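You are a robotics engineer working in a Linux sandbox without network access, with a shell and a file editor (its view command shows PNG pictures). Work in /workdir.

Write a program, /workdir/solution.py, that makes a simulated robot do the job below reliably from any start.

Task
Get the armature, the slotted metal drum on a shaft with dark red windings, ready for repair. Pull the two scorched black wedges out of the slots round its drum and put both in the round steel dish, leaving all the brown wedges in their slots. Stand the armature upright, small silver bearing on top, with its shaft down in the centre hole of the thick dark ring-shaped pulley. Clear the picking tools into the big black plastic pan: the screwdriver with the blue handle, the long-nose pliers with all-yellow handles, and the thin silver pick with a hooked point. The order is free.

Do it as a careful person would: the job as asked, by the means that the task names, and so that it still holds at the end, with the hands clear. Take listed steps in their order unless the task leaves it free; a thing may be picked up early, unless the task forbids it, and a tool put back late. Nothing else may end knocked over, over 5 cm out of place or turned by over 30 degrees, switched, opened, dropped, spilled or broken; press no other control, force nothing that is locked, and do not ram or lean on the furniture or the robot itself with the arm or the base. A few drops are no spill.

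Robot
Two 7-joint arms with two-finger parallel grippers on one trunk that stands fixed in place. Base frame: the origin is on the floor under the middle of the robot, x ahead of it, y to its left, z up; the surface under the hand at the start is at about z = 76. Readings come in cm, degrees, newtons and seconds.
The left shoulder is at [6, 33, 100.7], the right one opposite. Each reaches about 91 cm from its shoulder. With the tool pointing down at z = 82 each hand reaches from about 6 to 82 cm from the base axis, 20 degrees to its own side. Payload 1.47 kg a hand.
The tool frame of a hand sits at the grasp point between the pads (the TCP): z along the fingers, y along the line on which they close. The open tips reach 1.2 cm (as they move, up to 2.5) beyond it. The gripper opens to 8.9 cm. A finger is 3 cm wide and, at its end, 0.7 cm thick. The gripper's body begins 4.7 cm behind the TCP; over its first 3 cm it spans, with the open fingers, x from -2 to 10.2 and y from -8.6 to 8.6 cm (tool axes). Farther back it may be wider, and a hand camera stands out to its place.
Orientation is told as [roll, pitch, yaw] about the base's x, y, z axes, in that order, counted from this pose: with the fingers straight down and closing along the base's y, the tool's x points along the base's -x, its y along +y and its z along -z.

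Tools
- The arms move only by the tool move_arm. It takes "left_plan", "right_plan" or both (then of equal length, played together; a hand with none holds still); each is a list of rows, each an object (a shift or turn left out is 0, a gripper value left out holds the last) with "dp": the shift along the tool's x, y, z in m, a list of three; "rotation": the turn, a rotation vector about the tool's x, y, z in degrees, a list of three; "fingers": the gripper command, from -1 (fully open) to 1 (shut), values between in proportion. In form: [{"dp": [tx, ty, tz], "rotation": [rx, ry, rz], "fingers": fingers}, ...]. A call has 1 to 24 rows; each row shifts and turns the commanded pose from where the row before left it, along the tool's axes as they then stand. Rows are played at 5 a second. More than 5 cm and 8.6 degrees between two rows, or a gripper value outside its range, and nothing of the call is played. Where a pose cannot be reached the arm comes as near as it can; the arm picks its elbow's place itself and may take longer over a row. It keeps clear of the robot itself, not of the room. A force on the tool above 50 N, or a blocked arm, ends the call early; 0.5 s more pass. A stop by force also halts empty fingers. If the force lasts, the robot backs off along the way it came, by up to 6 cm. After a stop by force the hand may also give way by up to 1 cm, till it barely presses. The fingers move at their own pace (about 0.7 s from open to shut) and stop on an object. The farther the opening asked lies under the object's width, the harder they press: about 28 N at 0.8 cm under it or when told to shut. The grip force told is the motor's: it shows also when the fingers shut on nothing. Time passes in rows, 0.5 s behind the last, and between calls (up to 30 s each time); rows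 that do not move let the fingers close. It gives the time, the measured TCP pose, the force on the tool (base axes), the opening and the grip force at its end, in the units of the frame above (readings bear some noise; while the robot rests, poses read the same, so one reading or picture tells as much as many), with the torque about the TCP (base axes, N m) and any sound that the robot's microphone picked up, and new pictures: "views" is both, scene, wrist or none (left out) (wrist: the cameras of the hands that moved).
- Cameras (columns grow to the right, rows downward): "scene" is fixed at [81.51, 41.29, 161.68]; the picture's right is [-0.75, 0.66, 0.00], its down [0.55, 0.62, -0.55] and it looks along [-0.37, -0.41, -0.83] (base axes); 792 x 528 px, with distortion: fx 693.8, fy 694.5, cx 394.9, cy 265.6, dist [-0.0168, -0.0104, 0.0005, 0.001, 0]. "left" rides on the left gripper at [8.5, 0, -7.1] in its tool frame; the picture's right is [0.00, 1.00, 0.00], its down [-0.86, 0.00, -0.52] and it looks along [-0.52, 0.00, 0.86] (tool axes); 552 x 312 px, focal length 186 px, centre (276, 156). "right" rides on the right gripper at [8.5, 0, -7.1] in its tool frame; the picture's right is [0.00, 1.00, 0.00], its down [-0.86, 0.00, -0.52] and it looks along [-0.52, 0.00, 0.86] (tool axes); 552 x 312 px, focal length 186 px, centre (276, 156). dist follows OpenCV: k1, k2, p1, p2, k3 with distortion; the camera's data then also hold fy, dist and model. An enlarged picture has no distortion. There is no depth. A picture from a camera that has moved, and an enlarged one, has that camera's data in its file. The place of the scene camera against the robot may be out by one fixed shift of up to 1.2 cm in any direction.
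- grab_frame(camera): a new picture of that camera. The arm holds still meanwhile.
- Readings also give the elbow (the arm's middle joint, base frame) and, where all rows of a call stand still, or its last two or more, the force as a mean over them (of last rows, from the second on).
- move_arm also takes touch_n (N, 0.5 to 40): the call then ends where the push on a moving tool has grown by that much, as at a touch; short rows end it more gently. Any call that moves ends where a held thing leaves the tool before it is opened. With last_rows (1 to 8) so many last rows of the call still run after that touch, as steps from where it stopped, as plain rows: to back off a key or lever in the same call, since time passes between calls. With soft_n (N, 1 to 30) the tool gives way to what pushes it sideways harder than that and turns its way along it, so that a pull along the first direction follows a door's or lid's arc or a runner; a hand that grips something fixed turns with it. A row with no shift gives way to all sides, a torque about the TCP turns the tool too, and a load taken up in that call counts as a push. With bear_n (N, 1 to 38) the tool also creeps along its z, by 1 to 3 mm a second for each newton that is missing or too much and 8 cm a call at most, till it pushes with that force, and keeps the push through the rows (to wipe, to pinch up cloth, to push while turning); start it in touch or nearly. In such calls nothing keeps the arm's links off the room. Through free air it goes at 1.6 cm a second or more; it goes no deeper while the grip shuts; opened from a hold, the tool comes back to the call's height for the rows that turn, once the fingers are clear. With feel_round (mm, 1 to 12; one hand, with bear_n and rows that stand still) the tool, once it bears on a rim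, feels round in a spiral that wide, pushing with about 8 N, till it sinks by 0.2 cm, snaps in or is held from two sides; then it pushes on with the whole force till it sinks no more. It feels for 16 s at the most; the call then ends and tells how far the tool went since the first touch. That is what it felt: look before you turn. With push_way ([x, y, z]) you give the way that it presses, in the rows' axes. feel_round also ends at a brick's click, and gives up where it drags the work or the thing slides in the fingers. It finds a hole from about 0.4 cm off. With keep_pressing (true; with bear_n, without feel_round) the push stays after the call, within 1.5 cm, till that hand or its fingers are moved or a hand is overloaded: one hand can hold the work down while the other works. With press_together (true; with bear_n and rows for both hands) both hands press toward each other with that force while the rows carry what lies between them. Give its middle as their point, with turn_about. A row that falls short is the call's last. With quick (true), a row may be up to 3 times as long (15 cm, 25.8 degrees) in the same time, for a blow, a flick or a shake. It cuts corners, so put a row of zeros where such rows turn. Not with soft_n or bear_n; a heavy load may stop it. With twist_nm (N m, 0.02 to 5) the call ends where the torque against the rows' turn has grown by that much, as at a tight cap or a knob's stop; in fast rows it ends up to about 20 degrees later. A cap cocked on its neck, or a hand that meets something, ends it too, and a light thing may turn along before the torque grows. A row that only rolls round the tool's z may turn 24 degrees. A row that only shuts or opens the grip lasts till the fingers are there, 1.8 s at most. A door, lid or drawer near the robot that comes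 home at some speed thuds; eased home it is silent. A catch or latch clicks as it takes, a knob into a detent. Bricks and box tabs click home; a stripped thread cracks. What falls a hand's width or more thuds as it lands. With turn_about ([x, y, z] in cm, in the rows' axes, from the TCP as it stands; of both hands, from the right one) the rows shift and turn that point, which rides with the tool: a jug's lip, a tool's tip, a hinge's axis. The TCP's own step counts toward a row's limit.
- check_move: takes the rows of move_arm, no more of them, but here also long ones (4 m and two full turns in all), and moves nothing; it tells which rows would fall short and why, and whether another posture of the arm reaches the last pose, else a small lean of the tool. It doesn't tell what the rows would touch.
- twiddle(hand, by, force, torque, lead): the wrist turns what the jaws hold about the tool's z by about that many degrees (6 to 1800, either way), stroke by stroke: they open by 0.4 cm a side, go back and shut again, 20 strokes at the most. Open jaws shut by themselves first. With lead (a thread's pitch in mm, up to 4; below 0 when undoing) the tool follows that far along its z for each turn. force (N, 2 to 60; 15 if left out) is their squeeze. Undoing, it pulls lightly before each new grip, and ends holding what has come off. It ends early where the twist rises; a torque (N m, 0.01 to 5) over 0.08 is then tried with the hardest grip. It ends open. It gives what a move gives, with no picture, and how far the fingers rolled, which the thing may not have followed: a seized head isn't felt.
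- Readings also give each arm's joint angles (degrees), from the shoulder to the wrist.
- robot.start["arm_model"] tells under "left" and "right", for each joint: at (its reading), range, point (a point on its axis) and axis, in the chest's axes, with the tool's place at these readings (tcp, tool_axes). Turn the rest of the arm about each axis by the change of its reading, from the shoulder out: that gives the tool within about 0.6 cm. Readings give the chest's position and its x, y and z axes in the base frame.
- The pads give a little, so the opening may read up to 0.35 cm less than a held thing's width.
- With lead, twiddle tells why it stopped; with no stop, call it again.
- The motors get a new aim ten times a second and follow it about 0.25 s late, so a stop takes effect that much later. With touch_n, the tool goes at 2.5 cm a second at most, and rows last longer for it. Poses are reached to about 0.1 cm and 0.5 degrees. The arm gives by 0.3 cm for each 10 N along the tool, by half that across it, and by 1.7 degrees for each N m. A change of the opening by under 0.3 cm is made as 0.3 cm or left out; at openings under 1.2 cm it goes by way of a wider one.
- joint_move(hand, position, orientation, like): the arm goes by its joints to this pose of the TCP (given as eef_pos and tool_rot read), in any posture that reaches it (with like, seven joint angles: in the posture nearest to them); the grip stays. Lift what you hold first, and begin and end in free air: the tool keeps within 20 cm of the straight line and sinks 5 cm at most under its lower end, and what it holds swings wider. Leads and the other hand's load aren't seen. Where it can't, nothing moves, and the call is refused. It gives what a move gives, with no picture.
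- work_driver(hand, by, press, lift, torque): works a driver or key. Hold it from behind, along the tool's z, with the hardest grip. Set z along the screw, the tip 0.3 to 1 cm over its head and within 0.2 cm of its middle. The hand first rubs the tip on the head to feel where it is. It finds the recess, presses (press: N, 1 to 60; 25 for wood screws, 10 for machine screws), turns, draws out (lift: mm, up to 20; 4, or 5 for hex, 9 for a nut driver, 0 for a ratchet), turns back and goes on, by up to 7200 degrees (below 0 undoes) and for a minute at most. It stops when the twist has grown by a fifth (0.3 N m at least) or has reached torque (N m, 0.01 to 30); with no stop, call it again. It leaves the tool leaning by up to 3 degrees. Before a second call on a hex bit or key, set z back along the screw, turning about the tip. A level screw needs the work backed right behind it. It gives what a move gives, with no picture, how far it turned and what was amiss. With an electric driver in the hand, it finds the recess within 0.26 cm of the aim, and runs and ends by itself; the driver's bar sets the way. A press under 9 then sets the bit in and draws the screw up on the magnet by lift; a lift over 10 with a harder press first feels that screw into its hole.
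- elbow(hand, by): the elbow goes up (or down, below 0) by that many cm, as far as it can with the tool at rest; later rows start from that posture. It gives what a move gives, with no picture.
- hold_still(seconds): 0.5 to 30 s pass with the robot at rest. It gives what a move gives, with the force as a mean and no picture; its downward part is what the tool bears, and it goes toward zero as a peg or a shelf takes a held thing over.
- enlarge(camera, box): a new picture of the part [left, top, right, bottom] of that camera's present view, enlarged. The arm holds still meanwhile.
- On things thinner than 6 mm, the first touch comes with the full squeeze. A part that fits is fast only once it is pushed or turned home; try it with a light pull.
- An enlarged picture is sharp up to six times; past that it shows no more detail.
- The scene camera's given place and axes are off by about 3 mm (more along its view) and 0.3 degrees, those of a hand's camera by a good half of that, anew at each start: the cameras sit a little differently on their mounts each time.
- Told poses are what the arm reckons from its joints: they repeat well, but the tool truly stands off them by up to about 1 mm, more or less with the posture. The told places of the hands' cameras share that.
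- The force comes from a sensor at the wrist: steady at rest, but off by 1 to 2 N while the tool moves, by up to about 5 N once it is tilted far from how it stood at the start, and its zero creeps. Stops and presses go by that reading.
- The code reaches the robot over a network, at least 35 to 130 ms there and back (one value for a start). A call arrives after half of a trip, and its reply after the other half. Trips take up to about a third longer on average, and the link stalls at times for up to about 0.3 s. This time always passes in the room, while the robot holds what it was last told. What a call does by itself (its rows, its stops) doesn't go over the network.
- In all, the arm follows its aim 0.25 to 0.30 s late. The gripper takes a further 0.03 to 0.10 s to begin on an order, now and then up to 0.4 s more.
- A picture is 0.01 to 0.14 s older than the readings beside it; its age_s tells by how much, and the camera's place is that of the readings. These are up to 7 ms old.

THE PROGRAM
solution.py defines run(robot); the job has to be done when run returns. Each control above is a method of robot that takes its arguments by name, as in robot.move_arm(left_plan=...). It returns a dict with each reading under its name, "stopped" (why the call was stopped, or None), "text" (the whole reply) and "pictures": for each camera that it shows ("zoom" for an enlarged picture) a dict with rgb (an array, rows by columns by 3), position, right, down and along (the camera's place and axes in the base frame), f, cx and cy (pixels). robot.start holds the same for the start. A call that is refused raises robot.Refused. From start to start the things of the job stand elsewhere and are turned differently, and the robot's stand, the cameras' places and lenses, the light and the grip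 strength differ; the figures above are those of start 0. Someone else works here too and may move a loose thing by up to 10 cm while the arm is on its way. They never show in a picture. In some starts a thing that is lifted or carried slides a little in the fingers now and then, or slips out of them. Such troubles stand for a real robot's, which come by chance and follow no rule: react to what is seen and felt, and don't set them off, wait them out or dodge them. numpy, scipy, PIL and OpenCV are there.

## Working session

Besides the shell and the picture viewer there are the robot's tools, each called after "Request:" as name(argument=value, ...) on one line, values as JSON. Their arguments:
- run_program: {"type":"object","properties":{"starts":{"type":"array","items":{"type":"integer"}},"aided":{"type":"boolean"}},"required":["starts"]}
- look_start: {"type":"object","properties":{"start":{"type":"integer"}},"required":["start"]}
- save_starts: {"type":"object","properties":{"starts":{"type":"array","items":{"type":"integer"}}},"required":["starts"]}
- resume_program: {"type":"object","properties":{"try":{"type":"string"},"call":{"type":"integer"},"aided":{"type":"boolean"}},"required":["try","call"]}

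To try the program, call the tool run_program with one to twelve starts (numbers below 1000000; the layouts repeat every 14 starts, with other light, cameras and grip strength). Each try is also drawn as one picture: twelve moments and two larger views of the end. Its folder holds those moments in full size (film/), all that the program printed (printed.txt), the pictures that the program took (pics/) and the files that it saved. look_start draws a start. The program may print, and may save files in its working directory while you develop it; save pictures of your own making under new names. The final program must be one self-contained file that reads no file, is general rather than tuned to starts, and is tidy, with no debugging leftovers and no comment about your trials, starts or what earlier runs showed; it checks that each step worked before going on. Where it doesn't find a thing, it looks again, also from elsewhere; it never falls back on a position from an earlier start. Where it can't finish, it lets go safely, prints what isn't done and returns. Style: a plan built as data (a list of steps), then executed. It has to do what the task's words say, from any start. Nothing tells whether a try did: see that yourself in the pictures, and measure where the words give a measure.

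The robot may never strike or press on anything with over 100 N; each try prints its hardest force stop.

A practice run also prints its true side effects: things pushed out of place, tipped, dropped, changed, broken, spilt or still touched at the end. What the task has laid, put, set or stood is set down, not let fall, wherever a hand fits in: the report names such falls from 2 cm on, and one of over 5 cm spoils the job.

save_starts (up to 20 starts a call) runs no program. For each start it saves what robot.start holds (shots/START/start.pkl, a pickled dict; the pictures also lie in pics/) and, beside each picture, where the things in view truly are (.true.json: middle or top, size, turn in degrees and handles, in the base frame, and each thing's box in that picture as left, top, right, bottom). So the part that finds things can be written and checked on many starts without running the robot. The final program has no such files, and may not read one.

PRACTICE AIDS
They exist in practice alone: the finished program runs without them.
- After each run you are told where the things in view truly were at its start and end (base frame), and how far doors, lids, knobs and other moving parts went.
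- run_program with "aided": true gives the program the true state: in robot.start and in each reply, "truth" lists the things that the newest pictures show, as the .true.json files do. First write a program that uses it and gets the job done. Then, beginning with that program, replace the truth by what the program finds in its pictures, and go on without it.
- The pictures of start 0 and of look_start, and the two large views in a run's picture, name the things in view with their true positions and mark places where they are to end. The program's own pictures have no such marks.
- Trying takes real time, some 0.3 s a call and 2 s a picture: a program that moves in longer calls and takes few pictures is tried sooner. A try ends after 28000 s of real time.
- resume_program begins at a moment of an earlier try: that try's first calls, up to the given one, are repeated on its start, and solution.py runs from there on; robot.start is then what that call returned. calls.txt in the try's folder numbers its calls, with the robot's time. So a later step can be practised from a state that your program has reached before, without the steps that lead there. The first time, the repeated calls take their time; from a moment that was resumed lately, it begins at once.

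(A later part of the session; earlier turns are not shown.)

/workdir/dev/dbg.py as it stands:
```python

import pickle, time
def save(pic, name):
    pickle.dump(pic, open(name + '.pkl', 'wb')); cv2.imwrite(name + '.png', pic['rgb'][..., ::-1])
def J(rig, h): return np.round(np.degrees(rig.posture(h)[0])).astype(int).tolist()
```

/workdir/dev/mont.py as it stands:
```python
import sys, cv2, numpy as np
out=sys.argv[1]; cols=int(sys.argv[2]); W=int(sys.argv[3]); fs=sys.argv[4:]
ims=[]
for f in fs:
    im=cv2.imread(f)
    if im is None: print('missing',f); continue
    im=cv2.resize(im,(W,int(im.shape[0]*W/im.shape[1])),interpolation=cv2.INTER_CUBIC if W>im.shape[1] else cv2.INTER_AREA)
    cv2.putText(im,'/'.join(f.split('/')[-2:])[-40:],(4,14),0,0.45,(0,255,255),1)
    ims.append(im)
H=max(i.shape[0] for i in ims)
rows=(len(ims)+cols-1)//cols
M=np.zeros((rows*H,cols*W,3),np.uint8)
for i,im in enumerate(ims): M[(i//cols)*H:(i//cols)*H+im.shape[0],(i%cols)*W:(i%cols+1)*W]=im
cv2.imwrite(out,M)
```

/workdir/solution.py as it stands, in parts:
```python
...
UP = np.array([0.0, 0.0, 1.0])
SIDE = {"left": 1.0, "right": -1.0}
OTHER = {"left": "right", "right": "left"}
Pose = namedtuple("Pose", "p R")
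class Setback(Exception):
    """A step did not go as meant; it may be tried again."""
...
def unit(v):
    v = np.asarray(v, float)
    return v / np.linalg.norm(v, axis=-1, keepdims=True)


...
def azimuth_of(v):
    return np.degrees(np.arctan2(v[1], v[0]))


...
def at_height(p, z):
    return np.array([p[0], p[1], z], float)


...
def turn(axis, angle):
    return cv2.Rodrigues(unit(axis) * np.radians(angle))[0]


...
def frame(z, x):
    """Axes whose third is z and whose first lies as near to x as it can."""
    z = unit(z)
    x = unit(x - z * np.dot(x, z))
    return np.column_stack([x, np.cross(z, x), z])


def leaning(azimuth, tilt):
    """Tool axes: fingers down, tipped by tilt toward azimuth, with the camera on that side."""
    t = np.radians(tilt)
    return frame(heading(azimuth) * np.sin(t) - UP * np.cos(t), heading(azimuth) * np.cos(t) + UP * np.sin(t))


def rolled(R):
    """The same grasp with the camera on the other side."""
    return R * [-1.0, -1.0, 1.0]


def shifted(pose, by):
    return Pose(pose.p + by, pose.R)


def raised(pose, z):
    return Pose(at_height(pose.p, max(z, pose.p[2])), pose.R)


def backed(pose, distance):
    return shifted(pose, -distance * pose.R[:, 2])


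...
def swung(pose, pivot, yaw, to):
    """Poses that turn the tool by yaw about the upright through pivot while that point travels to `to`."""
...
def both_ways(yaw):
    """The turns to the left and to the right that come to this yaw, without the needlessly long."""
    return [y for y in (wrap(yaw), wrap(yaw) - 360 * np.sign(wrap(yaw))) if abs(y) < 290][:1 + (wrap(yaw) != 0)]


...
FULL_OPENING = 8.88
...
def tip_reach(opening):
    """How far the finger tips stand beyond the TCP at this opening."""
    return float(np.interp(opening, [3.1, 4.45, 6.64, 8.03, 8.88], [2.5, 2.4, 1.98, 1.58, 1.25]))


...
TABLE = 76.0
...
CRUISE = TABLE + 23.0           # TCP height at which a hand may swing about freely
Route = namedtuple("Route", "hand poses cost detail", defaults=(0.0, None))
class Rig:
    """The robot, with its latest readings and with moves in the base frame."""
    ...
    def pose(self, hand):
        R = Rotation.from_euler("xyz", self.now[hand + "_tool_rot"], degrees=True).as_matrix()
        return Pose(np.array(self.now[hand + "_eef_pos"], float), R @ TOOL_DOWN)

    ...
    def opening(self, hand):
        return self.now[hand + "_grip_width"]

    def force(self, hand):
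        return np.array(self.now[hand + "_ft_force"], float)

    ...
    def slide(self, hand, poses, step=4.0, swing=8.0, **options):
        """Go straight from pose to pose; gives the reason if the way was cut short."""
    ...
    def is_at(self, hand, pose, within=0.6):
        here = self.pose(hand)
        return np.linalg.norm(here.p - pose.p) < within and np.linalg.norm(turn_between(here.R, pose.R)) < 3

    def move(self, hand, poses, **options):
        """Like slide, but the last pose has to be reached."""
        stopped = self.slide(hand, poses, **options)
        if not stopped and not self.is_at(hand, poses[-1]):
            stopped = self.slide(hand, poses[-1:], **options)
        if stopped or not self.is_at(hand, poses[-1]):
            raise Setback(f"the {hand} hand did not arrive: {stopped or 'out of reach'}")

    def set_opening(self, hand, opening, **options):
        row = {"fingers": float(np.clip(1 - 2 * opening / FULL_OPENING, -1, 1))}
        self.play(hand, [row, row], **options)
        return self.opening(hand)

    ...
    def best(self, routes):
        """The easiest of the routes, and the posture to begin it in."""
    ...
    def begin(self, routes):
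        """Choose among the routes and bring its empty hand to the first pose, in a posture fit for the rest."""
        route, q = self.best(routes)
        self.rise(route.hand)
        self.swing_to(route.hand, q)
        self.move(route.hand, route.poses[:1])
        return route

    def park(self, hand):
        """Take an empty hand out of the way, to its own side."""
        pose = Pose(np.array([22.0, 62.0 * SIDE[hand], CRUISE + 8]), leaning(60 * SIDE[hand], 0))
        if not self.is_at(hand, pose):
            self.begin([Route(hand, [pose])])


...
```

View /workdir/pics/a.png

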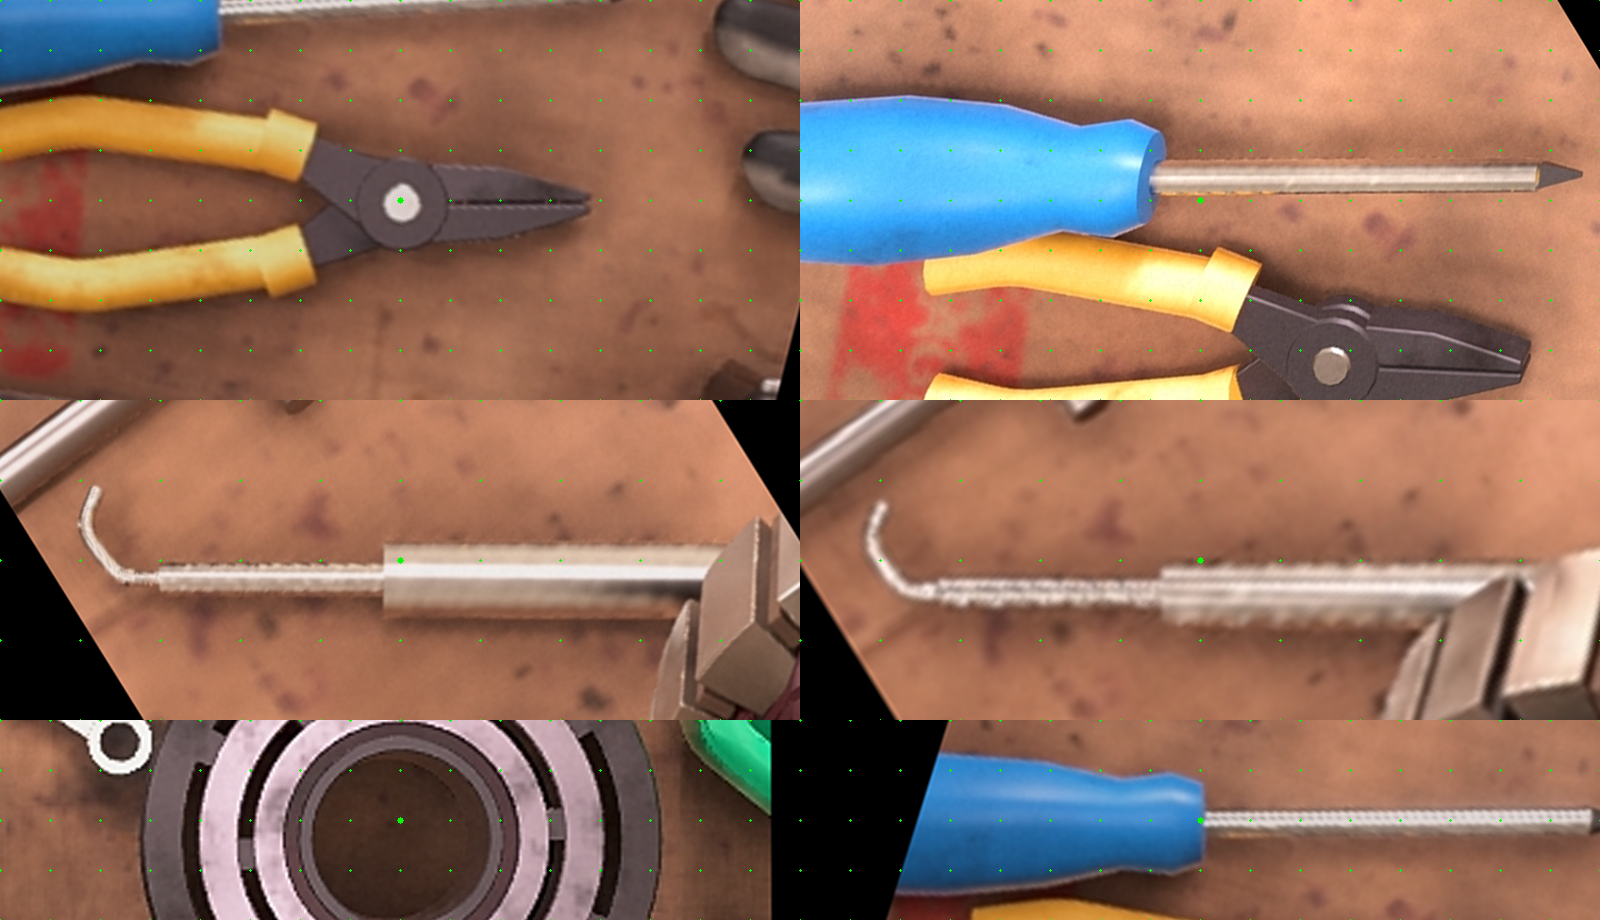

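```bash
cd /workdir
cat > src/e_job.py <<'EOF'

# --------------------------------------------------------------------------- the work

Grip = namedtuple("Grip", "along width opening depth middle")
GRIPS = {   # where along a tool it is taken, its width there, the opening to come with, tip depth under its axis
    "screwdriver": Grip(-5.6, 2.6, 3.7, 0.8, 0.0),
    "pliers": Grip(-3.2, 3.7, 5.0, 0.6, -2.2),
    "pick": Grip(1.9, 0.85, 2.4, 0.35, 0.6),
}
LANES = {"screwdriver": 1.8, "pliers": -2.4, "pick": 3.2}     # across the pan, from its middle
CARRY = TABLE + 8.0         # finger tips with a light thing in them pass the rims at this height
FINGER_WIDTH = 3.0
SEATED = PULLEY_TOP + 2.2   # height of the armature's middle when it stands in the pulley


def pinch(point, R, opening):
    """The pose that has the lowest corner of the finger tips level with point, and their middle over it."""
    sag = FINGER_WIDTH / 2 * abs(R[2, 0])
    return Pose(point + sag * UP - tip_reach(opening) * R[:, 2] + 0.4 * FINGER_WIDTH * R[2, 0] * R[:, 0] * [1, 1, 0], R)


class Job:
    def __init__(self, robot):
        self.rig = Rig(robot)
        self.eyes = Eyes(self.rig)
        self.failed = []

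    # ----- shared moves

    def start_on(self, routes):
        """Clear the way and begin the best route, shunning those that went wrong before."""
        routes = [route._replace(cost=route.cost + 4 * self.failed.count((route.hand, route.detail))) for route in routes]
        route, _ = self.rig.best(routes)
        self.rig.park(OTHER[route.hand])
        self.failed.append((route.hand, route.detail))
        return self.rig.begin([route])

    def feel(self, hand, pose, force=3.0):
        """Creep to a pose; gives how far short of it a touch ended the move."""
        self.rig.slide(hand, [pose], step=0.3, touch_n=force)
        return float(np.linalg.norm(self.rig.pose(hand).p - pose.p))

    def clasp(self, hand, width, slack):
        got = self.rig.set_opening(hand, 0)
        if abs(got - width) > slack:
            raise Setback(f"the fingers closed to {got:.2f} cm, not on something {width} cm wide")

    def carry(self, hand, poses, width, **options):
        stopped = self.rig.slide(hand, poses, **options)
        LOG('carry', stopped, self.rig.opening(hand), self.rig.pose(hand).p, self.rig.force(hand))
        if self.rig.opening(hand) < 0.4 * width:
            raise Setback("it slipped out of the fingers")
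        if stopped or not self.rig.is_at(hand, poses[-1]):
            raise Setback(f"the carry fell short: {stopped or 'out of reach'}")

    # ----- tools

    def tool_grasp(self, name, tool, way, lean):
        grip = GRIPS[name]
        R = leaning(azimuth_of(tool.R[:, 0]) + way, lean)
        return pinch(tool.p + grip.along * tool.R[:, 0] - grip.depth * UP, R, grip.width)

    def tool_carry(self, name, tool, grasp, pan, yaw):
        middle = tool.p + GRIPS[name].middle * tool.R[:, 0]
        rise = (CARRY - tool.p[2] + GRIPS[name].depth) * UP
        lifted, middle = shifted(grasp, rise), middle + rise
        goal = at_height(pan.p + LANES[name] * pan.R[:, 1], middle[2])
        inward = np.array([min(0.0, goal[0] + 12 - middle[0]), 0, 0])
        return [lifted, shifted(lifted, inward)] + swung(shifted(lifted, inward), middle + inward, yaw, goal)

    def tool_routes(self, name, tool, pan):
        routes = []
        for hand, way, lean, end in itertools.product(SIDE, (0, 180), (0, 18, -15), (0, 180)):
            grasp = self.tool_grasp(name, tool, way, lean)
            for yaw in both_ways(azimuth_of(pan.R[:, 0]) + end - azimuth_of(tool.R[:, 0])):
                carry = self.tool_carry(name, tool, grasp, pan, yaw)
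                poses = [raised(grasp, CRUISE), grasp] + carry + [shifted(carry[-1], -7.5 * UP)]
                cost = abs(yaw) / 90 + {0: 0.5, 18: 0, -15: 6}[lean]
                routes.append(Route(hand, poses, cost, (name, way, lean, round(yaw))))
        return routes

    def clear_tool(self, name):
        rig, grip = self.rig, GRIPS[name]
        tool, pan = self.eyes.locate(name), self.eyes.locate("pan")
        route = self.start_on(self.tool_routes(name, tool, pan))
        hand, (_, way, lean, yaw) = route.hand, route.detail
        LOG(route.hand, route.detail, route.cost, J(rig, hand))
        rig.set_opening(hand, grip.opening)
        rig.move(hand, [shifted(route.poses[1], 6 * UP)])
        tool = self.eyes.confirm(name, hand)
        grasp = self.tool_grasp(name, tool, way, lean)
        rig.move(hand, [shifted(grasp, 3 * UP)])
        short = self.feel(hand, grasp)
        LOG('short', short)
        if short > grip.depth - 0.1:
            raise Setback("the fingers met something on the way down")
        if short > 0.15:
            rig.slide(hand, [shifted(rig.pose(hand), 0.08 * UP)])
        self.clasp(hand, grip.width, 0.5)
        LOG('clasp', rig.opening(hand))
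        carry = self.tool_carry(name, tool, rig.pose(hand), pan, yaw)
        self.carry(hand, carry, grip.width, step=2.5)
        self.eyes.confirm("pan", hand)
        short = self.feel(hand, shifted(carry[-1], -8.5 * UP), 2.5)
        LOG('down', short, rig.pose(hand).p, rig.opening(hand))
        rig.set_opening(hand, grip.width + 1.0)
        rig.rise(hand)

    # ----- armature

    def drum_grasp(self, armature, toward, slant, flip):
        """Fingers on the two sides of the drum; the hand lies toward that side of it, slant off its axis."""
        axis = armature.R[:, 2]
        toward = frame(axis, toward)[:, 0]
        s = np.radians(slant)
        back, across = np.cos(s) * axis + np.sin(s) * toward, np.sin(s) * axis - np.cos(s) * toward
        tips = armature.p - 0.13 * axis - 1.1 * back + 0.4 * across
        return Pose(tips + tip_reach(7.6) * back, frame(-back, across if flip else -across))

    def armature_carry(self, armature, grasp, pulley, yaw, slant, flip, toward):
        lifted = shifted(grasp, 4.5 * UP)
        middle = armature.p + 4.5 * UP
        poses = [lifted] + swung(lifted, middle, yaw, middle + 2 * UP)
        facing = turn(UP, yaw) @ toward
        above = Pose(at_height(middle, SEATED + 4.6), np.eye(3))
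        poses.append(self.drum_grasp(above, facing, slant, flip))
        poses.append(self.drum_grasp(Pose(at_height(pulley.p, SEATED + 4.6), np.eye(3)), facing, slant, flip))
        return poses

    def stand_armature(self):
        rig = self.rig
        armature, pulley = self.eyes.locate("armature"), self.eyes.locate("pulley")
        toward = -unit(armature.R[:, 2] * [1, 1, 0])
        wanted = azimuth_of(rig.arms["right"].shoulder - pulley.p) + 10
        routes = []
        for hand, slant, flip, off in itertools.product(SIDE, (45, 53), (True, False), (0, -10, 10, -40, -80)):
            grasp = self.drum_grasp(armature, UP, slant, flip)
            for yaw in both_ways(wanted + off - azimuth_of(toward)):
                carry = self.armature_carry(armature, grasp, pulley, yaw, slant, flip, toward)
                poses = [raised(grasp, CRUISE), backed(grasp, 7), grasp] + carry + [shifted(carry[-1], -4.6 * UP)]
                routes.append(Route(hand, poses, abs(off) / 5 + abs(yaw) / 90 + 3 * (not flip), (slant, flip, round(yaw))))
        route = self.start_on(routes)
        hand, (slant, flip, yaw) = route.hand, route.detail
        LOG(route.hand, route.detail, route.cost, J(rig, hand))
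        rig.set_opening(hand, FULL_OPENING)
        rig.move(hand, route.poses[1:2])
        armature = self.eyes.confirm("armature", hand)
        grasp = self.drum_grasp(armature, UP, slant, flip)
        rig.move(hand, [backed(grasp, 5)])
        if self.feel(hand, grasp) > 0.4:
            raise Setback("the fingers met something on the way down")
        self.clasp(hand, 7.6, 0.4)
        LOG('clasp', rig.opening(hand))
        carry = self.armature_carry(armature, grasp, pulley, yaw, slant, flip, toward)
        self.carry(hand, carry, 7.6, step=1.5, swing=6)
        LOG(J(rig, hand), self.eyes.raw('armature', hand))
        self.eyes.confirm("pulley", hand)
        short = self.feel(hand, shifted(carry[-1], -5.2 * UP), 4)
        LOG('down', short, rig.opening(hand))
        rig.set_opening(hand, FULL_OPENING)
        rig.move(hand, [backed(rig.pose(hand), 7)], step=1.5)
        rig.rise(hand)

    def pull_wedge(self, held):
        rig = self.rig
        armature, dish = self.eyes.locate("armature"), self.eyes.locate("dish")
        out = self.eyes.wedges(armature)[0]
        LOG('wedge az', azimuth_of(-out))
        if held:
            routes = []
            for bearing, tilt, flip in itertools.product((-50, -60, -70, -80), (50, 60), (True, False)):
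                R = leaning(bearing, tilt)
                hold = Pose(armature.p + 3.7 * UP + 1.5 * R[:, 0] - 2.2 * R[:, 2], R if flip else rolled(R))
                routes.append(Route("left", [raised(backed(hold, 7), CRUISE), backed(hold, 7), hold], abs(bearing + 75) / 5 + 10 * flip, (bearing, tilt, flip)))
            holder = self.start_on(routes)
            LOG(holder.detail, J(rig, 'left'))
            rig.set_opening("left", 4.2)
        hand = "right"
        back = unit(out + UP)
        grasp = Pose(armature.p + 3.55 * out + 1.15 * UP + 2.5 * back, frame(-back, UP))
        clear = shifted(grasp, 1.5 * UP + 5 * out)
        goal = Pose(at_height(dish.p, CARRY + 2.5), leaning(azimuth_of(-out), 0))
        poses = [raised(backed(grasp, 6), CRUISE), backed(grasp, 6), grasp, shifted(grasp, 1.5 * UP), clear, goal, shifted(goal, -7 * UP)]
        rig.begin([Route(hand, poses)])
        rig.set_opening(hand, 1.5)
        if held:
            rig.move("left", holder.poses[1:2])
            LOG('hold short', self.feel("left", holder.poses[2]))
            self.clasp("left", 2.4, 0.4)
            LOG(rig.opening('left'), rig.force('left'))
        rig.move(hand, [backed(grasp, 6), backed(grasp, 1.2)])
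        save(rig.robot.enlarge(camera=hand, box=[184, 130, 368, 234])['pictures']['zoom'], 'w%d' % rig.now['time_s'])
        short = self.feel(hand, backed(grasp, -0.4), 1.5)
        rig.slide(hand, [backed(rig.pose(hand), 0.12)])
        self.clasp(hand, 0.2, 0.15)
        LOG('short', short, rig.opening(hand), rig.force(hand), J(rig, hand))
        save(rig.robot.enlarge(camera='left', box=[184, 104, 368, 208])['pictures']['zoom'], 'wl%d' % rig.now['time_s'])
        here = rig.pose(hand)
        for k in range(1, 9):
            rig.slide(hand, [shifted(here, 0.12 * k * UP)]); LOG('  pull', rig.force(hand), rig.force('left'))
        self.carry(hand, poses[3:6], 0.15, step=2.5)
        self.eyes.confirm("dish", hand)
        short = self.feel(hand, shifted(goal, -8.5 * UP), 1.5)
        LOG('down', short, rig.pose(hand).p, rig.opening(hand))
        rig.set_opening(hand, 1.6)
        rig.rise(hand)

    def withdraw(self):
        for hand in SIDE:
            if self.rig.pose(hand).p[2] < CRUISE - 1:
                self.rig.set_opening(hand, min(FULL_OPENING, self.rig.opening(hand) + 1.6))
                self.rig.slide(hand, [backed(self.rig.pose(hand), 6)], step=1.5)
                self.rig.rise(hand)

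EOF
cat > dev/eyes_truth.py <<'EOF'
PULLEY_TOP = 80.1
def LOG(*a): print(*[np.round(x, 2) if isinstance(x, (float, np.ndarray)) else x for x in a])
NAMES = dict(pliers='long nose pliers', pick='hook pick', pan='drain pan', dish='steel parts dish', pulley='pulley bore')
class Eyes:
    def __init__(s, rig): s.rig = rig; s.known = {}; s.rawv = {}; s.note(rig.robot.start)
    def note(s, r):
        s.seen = r['truth']
        for t in r['truth']:
            if 'yaw' in t and 'wedge' not in t['name']:
                c = np.array(t.get('centre', t.get('top'))); o = s.rawv.get(t['name'])
                if o and np.linalg.norm(np.array(o.get('centre', o.get('top'))) - c) > 0.5: LOG('   MOVED', t['name'], o.get('centre', o.get('top')), o['yaw'], '->', c, t['yaw'], t.get('tilt'), 't', r['time_s'] if 'time_s' in r else '')
                s.rawv[t['name']] = t
    def raw(s, name, hand):
        s.note(s.rig.robot.grab_frame(camera=hand)); t = s.rawv[NAMES.get(name, name)]
        return t.get('centre', t.get('top')), t['yaw'], t.get('tilt')
    def get(s, name, cam):
        c, yaw, tilt = s.raw(name, cam); c = np.array(c); R = turn(UP, yaw)
        if name == 'armature': R = R @ turn([0, 1, 0], tilt)
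        if name == 'pliers': c = c + R @ [2.23, 0.68, 0.1]
        if name == 'pick': c = c + R @ [-0.35, -0.33, 0]
        return Pose(c, R)
    def locate(s, name):
        s.known[name] = s.get(name, 'scene'); return s.known[name]
    def confirm(s, name, hand):
        old = s.known[name]; s.known[name] = new = s.get(name, hand)
        if np.linalg.norm(old.p - new.p) > 1.5: LOG('!!! moved', name, s.rig.pose(hand).p)
        if np.linalg.norm(old.p - new.p) > 1.5 and name not in ('pan', 'dish', 'pulley'): raise Setback('moved')
        return new
    def wedges(s, arm):
        for cam in ('scene', 'right', 'left'):
            s.note(s.rig.robot.grab_frame(camera=cam))
            w = [np.array(t['centre']) - arm.p for t in s.seen if t['name'] == 'scorched slot wedge']
            w = [unit(x * [1, 1, 0]) for x in w if np.linalg.norm(x) < 5]
            if w: return w
        raise Setback('no wedge')
EOF
cat src/[a-c]_*.py dev/dbg.py dev/eyes_truth.py src/e_job.py > solution.py; cat >> solution.py <<'EOF'
def run(robot):
    job = Job(robot)
    for f, a in [(job.stand_armature, ()), (job.pull_wedge, (True,)), (job.pull_wedge, (False,)), (job.clear_tool, ('pick',)), (job.clear_tool, ('screwdriver',)), (job.clear_tool, ('pliers',))]:
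        for k in range(2):
            LOG('==', f.__name__, a, job.rig.now['time_s'])
            try:
                f(*a); job.withdraw(); break
            except Setback as e:
                LOG('SETBACK', e); job.withdraw()
    job.rig.park('left'); job.rig.park('right'); job.eyes.raw('pan', 'scene')
    for i in range(22): print('.')
EOF
```

```text
(no output)
```

Request:
run_program(starts=[0], aided=true)

```text
start 0: the program ran to its end; ended at 218 s after 138 calls; force stops 0; side effects: none; picture: runs/007_start0/film.png
truly, at the start (base frame, cm): scorched slot wedge middle [64.1, 5.1, 83.7], turned -132.0 degrees; steel parts dish middle [32.8, -11.6, 78.1], turned 37.0 degrees; scorched slot wedge middle [61.6, 7.0, 83.3], turned -132.0 degrees; armature middle [62.7, 5.2, 80.2], turned -132.0 degrees; pulley bore top [75.2, 8.1, 76.8], turned -90.0 degrees; screwdriver middle [67.0, -15.1, 77.8], turned 17.0 degrees; drain pan middle [28.6, 16.3, 78.9], turned -176.0 degrees; long nose pliers middle [69.5, -19.1, 77.0], turned 14.0 degrees; hook pick middle [59.7, 11.9, 76.9], turned -32.0 degrees; armature bearing middle [60.4, 2.6, 82.9], turned to -0.0 degrees (shut 0.0, open 360.0); wire scrap middle [54.5, 3.4, 76.6], turned -82.0 degrees; extension bar middle [61.4, -0.6, 77.0], turned -164.0 degrees; deep socket middle [64.2, -4.5, 77.3], turned -129.0 degrees; slot wedge middle [64.2, 6.8, 82.9], turned -132.0 degrees; compressor shaft middle [57.6, 25.4, 87.8], turned to -0.0 degrees (shut 0.0, open 360.0); long nose pliers handle middle [68.2, -17.8, 77.0], turned to 0.0 degrees (shut 0.0, open 32.0)
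truly, at the end (base frame, cm): scorched slot wedge middle [33.2, -11.2, 77.5], turned -66.0 degrees; steel parts dish middle [32.8, -11.6, 78.1], turned 37.0 degrees; scorched slot wedge middle [32.9, -11.0, 77.7], turned -16.0 degrees; armature middle [74.8, 7.9, 82.3], turned 40.0 degrees; screwdriver middle [28.5, 14.0, 77.8], turned -3.0 degrees; drain pan middle [28.6, 16.3, 78.9], turned -176.0 degrees; long nose pliers middle [28.2, 17.9, 76.9], turned 3.0 degrees; hook pick middle [28.6, 13.4, 76.8], turned 7.0 degrees
truly, parts that move: armature bearing turns from 0 (shut) to 360 (open) degrees: -0 at the start, -0 to -0 on the way, -0 at the end; compressor shaft turns from 0 (shut) to 360 (open) degrees: -0 at the start, -0 to -0 on the way, -0 at the end; long nose pliers handle turns from 0 (shut) to 32 (open) degrees: 0 at the start, 0 to 0 on the way, 0 at the end; pulley bearing turns from 0 (shut) to 360 (open) degrees: -0 at the start, -0 to -0 on the way, -0 at the end; puller left jaw turns from -8 (shut) to 30 (open) degrees: -0 at the start, -0 to -0 on the way, -0 at the end; puller tip slides from -50 (shut) to 20 (open) mm: -0 at the start, -0 to -0 on the way, -0 at the end; puller right jaw turns from -8 (shut) to 30 (open) degrees: -0 at the start, -0 to -0 on the way, -0 at the end; puller screw turns from 0 (shut) to 360 (open) degrees: -0 at the start, -0 to -0 on the way, -0 at the end
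ll [ 1.1 -0.3 -2.1] [-0.1  1.  -0.5]
  pull [ 0.5  0.4 -0.6] [-0.3  0.6  0. ]
  pull [ 0.2  0.3 -0.1] [-0.6  0.5 -0.1]
  pull [ 0.3  0.4 -0.3] [-0.5  0.2 -0.3]
  pull [-0.1  0.2 -0.6] [-0.6  0.5 -0.2]
  pull [ 0.3 -0.2 -0.7] [-0.7  0.3 -0.2]
  pull [ 0.6  0.  -0.6] [-0.7  0.4 -0.2]
  pull [ 0.3  0.  -0.6] [-0.4  0.3 -0.1]
carry None 0.16 [ 32.79 -11.73  86.63] [-0.6  0.2 -0.6]
down 2.69 [ 32.84 -11.69  80.69] 0.16
== pull_wedge (False,) 89.6
wedge az 78.37
short 0.27 0.16 [ 1.4  0.9 -0.1] [4, 57, 27, 68, 27, 39, -82]
  pull [ 1.   1.3 -2.4] [-0.3 -0.4 -0.1]
  pull [ 0.4  1.  -2.4] [-0.3 -0.2 -0.3]
  pull [ 0.4 -0.2 -2.1] [-0.3 -0.3 -0.2]
  pull [ 0.3  0.2 -2.5] [-0.3 -0.4 -0.2]
  pull [ 0.2  0.7 -2.6] [-0.5 -0.3 -0.3]
  pull [ 0.2  0.  -0.1] [-0.2 -0.2 -0.3]
  pull [ 0.4 -0.2 -0.1] [-0.1 -0.4 -0.3]
  pull [ 0.1 -0.4 -0.3] [-0.3 -0.3 -0.2]
carry None 0.16 [ 32.76 -11.67  86.51] [ 0.2  0.3 -0.2]
down 2.64 [ 32.84 -11.6   80.64] 0.16
== clear_tool ('pick',) 120.4
left ('pick', 0, 0, 36) 0.9 [7, 24, 20, 82, -8, 74, -5]
   MOVED wire scrap [54.8, 1.0, 76.6] -20.0 -> [54.5  3.4 76.6] -82.0 0 t 
   MOVED wire scrap [54.5, 3.4, 76.6] -82.0 -> [54.8  1.  76.6] -20.0 0 t 
short 0.11
clasp 0.88
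carry None 0.88 [30.02 13.09 86.68] [-0.7 -0.1 -0.7]
   MOVED hook pick [59.7, 11.9, 76.9] -32.0 -> [28.6 13.4 84.6] 4.0 0 t 
   MOVED wire scrap [54.8, 1.0, 76.6] -20.0 -> [54.5  3.4 76.6] -82.0 0 t 
down 0.89 [30.14 13.04 78.96] 0.88
== clear_tool ('screwdriver',) 150.2
   MOVED hook pick [28.6, 13.4, 84.6] 4.0 -> [28.7 13.3 76.8] 4.0 0 t 
right ('screwdriver', 0, 0, -13) 0.64 [24, 21, -9, 86, 4, 74, -3]
   MOVED wire scrap [54.5, 3.4, 76.6] -82.0 -> [54.8  1.  76.6] -20.0 0 t 
short 0.51
clasp 2.6
carry None 2.6 [23.   14.04 86.93] [ 0.   0.7 -0.8]
   MOVED screwdriver [67.0, -15.1, 77.8] 17.0 -> [28.6 14.4 84.6] 4.0 0 t 
   MOVED wire scrap [54.8, 1.0, 76.6] -20.0 -> [54.5  3.4 76.6] -82.0 0 t 
down 1.6 [22.94 14.06 80.19] 2.6
== clear_tool ('pliers',) 182.3
   MOVED screwdriver [28.6, 14.4, 84.6] 4.0 -> [28.5 14.8 77.8] 4.0 14 t 
right ('pliers', 0, 18, -10) 0.11 [26, 19, -16, 95, 8, 49, -6]
short 0.17
clasp 3.83
carry None 3.83 [27.02 18.46 86.82] [ 0.6  0.1 -1.2]
   MOVED long nose pliers [69.6, -19.1, 77.0] 14.0 -> [28.2 17.9 84.5] 4.0 0 t 
down 1.71 [27.1  18.49 80.08] 3.83
   MOVED screwdriver [28.5, 14.8, 77.8] 4.0 -> [28.5 14.  77.8] -3.0 15 t 
   MOVED long nose pliers [28.2, 17.9, 84.5] 4.0 -> [28.2 17.9 76.9] 3.0 0 t 
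.
.
.
.
.
.
.
.
.
.
.
.
.
.
.
.
.
.
.
.
.
.
```

```bash
cd /workdir; D=$(ls -d runs/* | tail -1); grep -v '^\.$' $D/printed.txt | cut -c1-170 | head -40; python3 dev/mont.py pics/a.png 4 420 $D/w*.png
```

```text
== stand_armature () 0.0
left (45, True, 173) 1.92 [7, 35, 34, 70, -27, 80, -91]
   MOVED wire scrap [54.5, 3.4, 76.6] -82.0 -> [54.8  1.  76.6] -20.0 0 t 
clasp 7.57
carry None 7.57 [75.15  7.92 87.53] [-0.2 -0.2 -4.8]
   MOVED armature [62.7, 5.2, 80.2] -132.0 -> [75.1  8.1 87. ] 41.0 0 t 
[40, 51, -16, 69, -39, 52, 94] ([75.1, 8.1, 87.0], 41.0, 0)
down 1.14 7.57
== pull_wedge (True,) 40.8
   MOVED armature [75.1, 8.1, 87.0] 41.0 -> [74.9  8.1 82.3] 41.0 0 t 
wedge az 23.63
(-80, 50, False) [-16, 42, 29, 72, 34, 60, 89]
hold short 0.03
2.68 [-1.3 -0.6  0.1]
short 0.28 0.16 [ 0.8 -1.1 -0.2] [30, 44, -4, 90, -53, 1, 58]
  pull [ 1.1 -0.3 -2.1] [-0.1  1.  -0.5]
  pull [ 0.5  0.4 -0.6] [-0.3  0.6  0. ]
  pull [ 0.2  0.3 -0.1] [-0.6  0.5 -0.1]
  pull [ 0.3  0.4 -0.3] [-0.5  0.2 -0.3]
  pull [-0.1  0.2 -0.6] [-0.6  0.5 -0.2]
  pull [ 0.3 -0.2 -0.7] [-0.7  0.3 -0.2]
  pull [ 0.6  0.  -0.6] [-0.7  0.4 -0.2]
  pull [ 0.3  0.  -0.6] [-0.4  0.3 -0.1]
carry None 0.16 [ 32.79 -11.73  86.63] [-0.6  0.2 -0.6]
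down 2.69 [ 32.84 -11.69  80.69] 0.16
== pull_wedge (False,) 89.6
wedge az 78.37
short 0.27 0.16 [ 1.4  0.9 -0.1] [4, 57, 27, 68, 27, 39, -82]
  pull [ 1.   1.3 -2.4] [-0.3 -0.4 -0.1]
  pull [ 0.4  1.  -2.4] [-0.3 -0.2 -0.3]
  pull [ 0.4 -0.2 -2.1] [-0.3 -0.3 -0.2]
  pull [ 0.3  0.2 -2.5] [-0.3 -0.4 -0.2]
  pull [ 0.2  0.7 -2.6] [-0.5 -0.3 -0.3]
  pull [ 0.2  0.  -0.1] [-0.2 -0.2 -0.3]
  pull [ 0.4 -0.2 -0.1] [-0.1 -0.4 -0.3]
  pull [ 0.1 -0.4 -0.3] [-0.3 -0.3 -0.2]
carry None 0.16 [ 32.76 -11.67  86.51] [ 0.2  0.3 -0.2]
down 2.64 [ 32.84 -11.6   80.64] 0.16
== clear_tool ('pick',) 120.4
left ('pick', 0, 0, 36) 0.9 [7, 24, 20, 82, -8, 74, -5]
```

```bash
cd /workdir
sed -i "s|^def LOG(\*a): print(\(.*\))$|def LOG(*a): print(\1, file=open('log.txt', 'a'))|" dev/eyes_truth.py; sed -i "s/'wedge' not in t\['name'\]:/'wedge' not in t['name'] and t['name'] not in ('wire scrap', 'screw'):/" dev/eyes_truth.py; head -3 dev/eyes_truth.py
cat src/[a-c]_*.py dev/dbg.py dev/eyes_truth.py src/e_job.py > solution.py; cat >> solution.py <<'EOF'
def run(robot):
    job = Job(robot)
    for f, a in [(job.stand_armature, ()), (job.pull_wedge, (True,)), (job.pull_wedge, (False,)), (job.clear_tool, ('pick',)), (job.clear_tool, ('screwdriver',)), (job.clear_tool, ('pliers',))]:
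        for k in range(3):
            LOG('==', f.__name__, a, job.rig.now['time_s'])
            try:
                f(*a); job.withdraw(); break
            except Setback as e:
                LOG('SETBACK', e); job.withdraw()
    job.rig.park('left'); job.rig.park('right'); job.eyes.raw('pan', 'scene')
EOF
```

```text
PULLEY_TOP = 80.1
def LOG(*a): print(*[np.round(x, 2) if isinstance(x, (float, np.ndarray)) else x for x in a], file=open('log.txt', 'a'))
NAMES = dict(pliers='long nose pliers', pick='hook pick', pan='drain pan', dish='steel parts dish', pulley='pulley bore')
```

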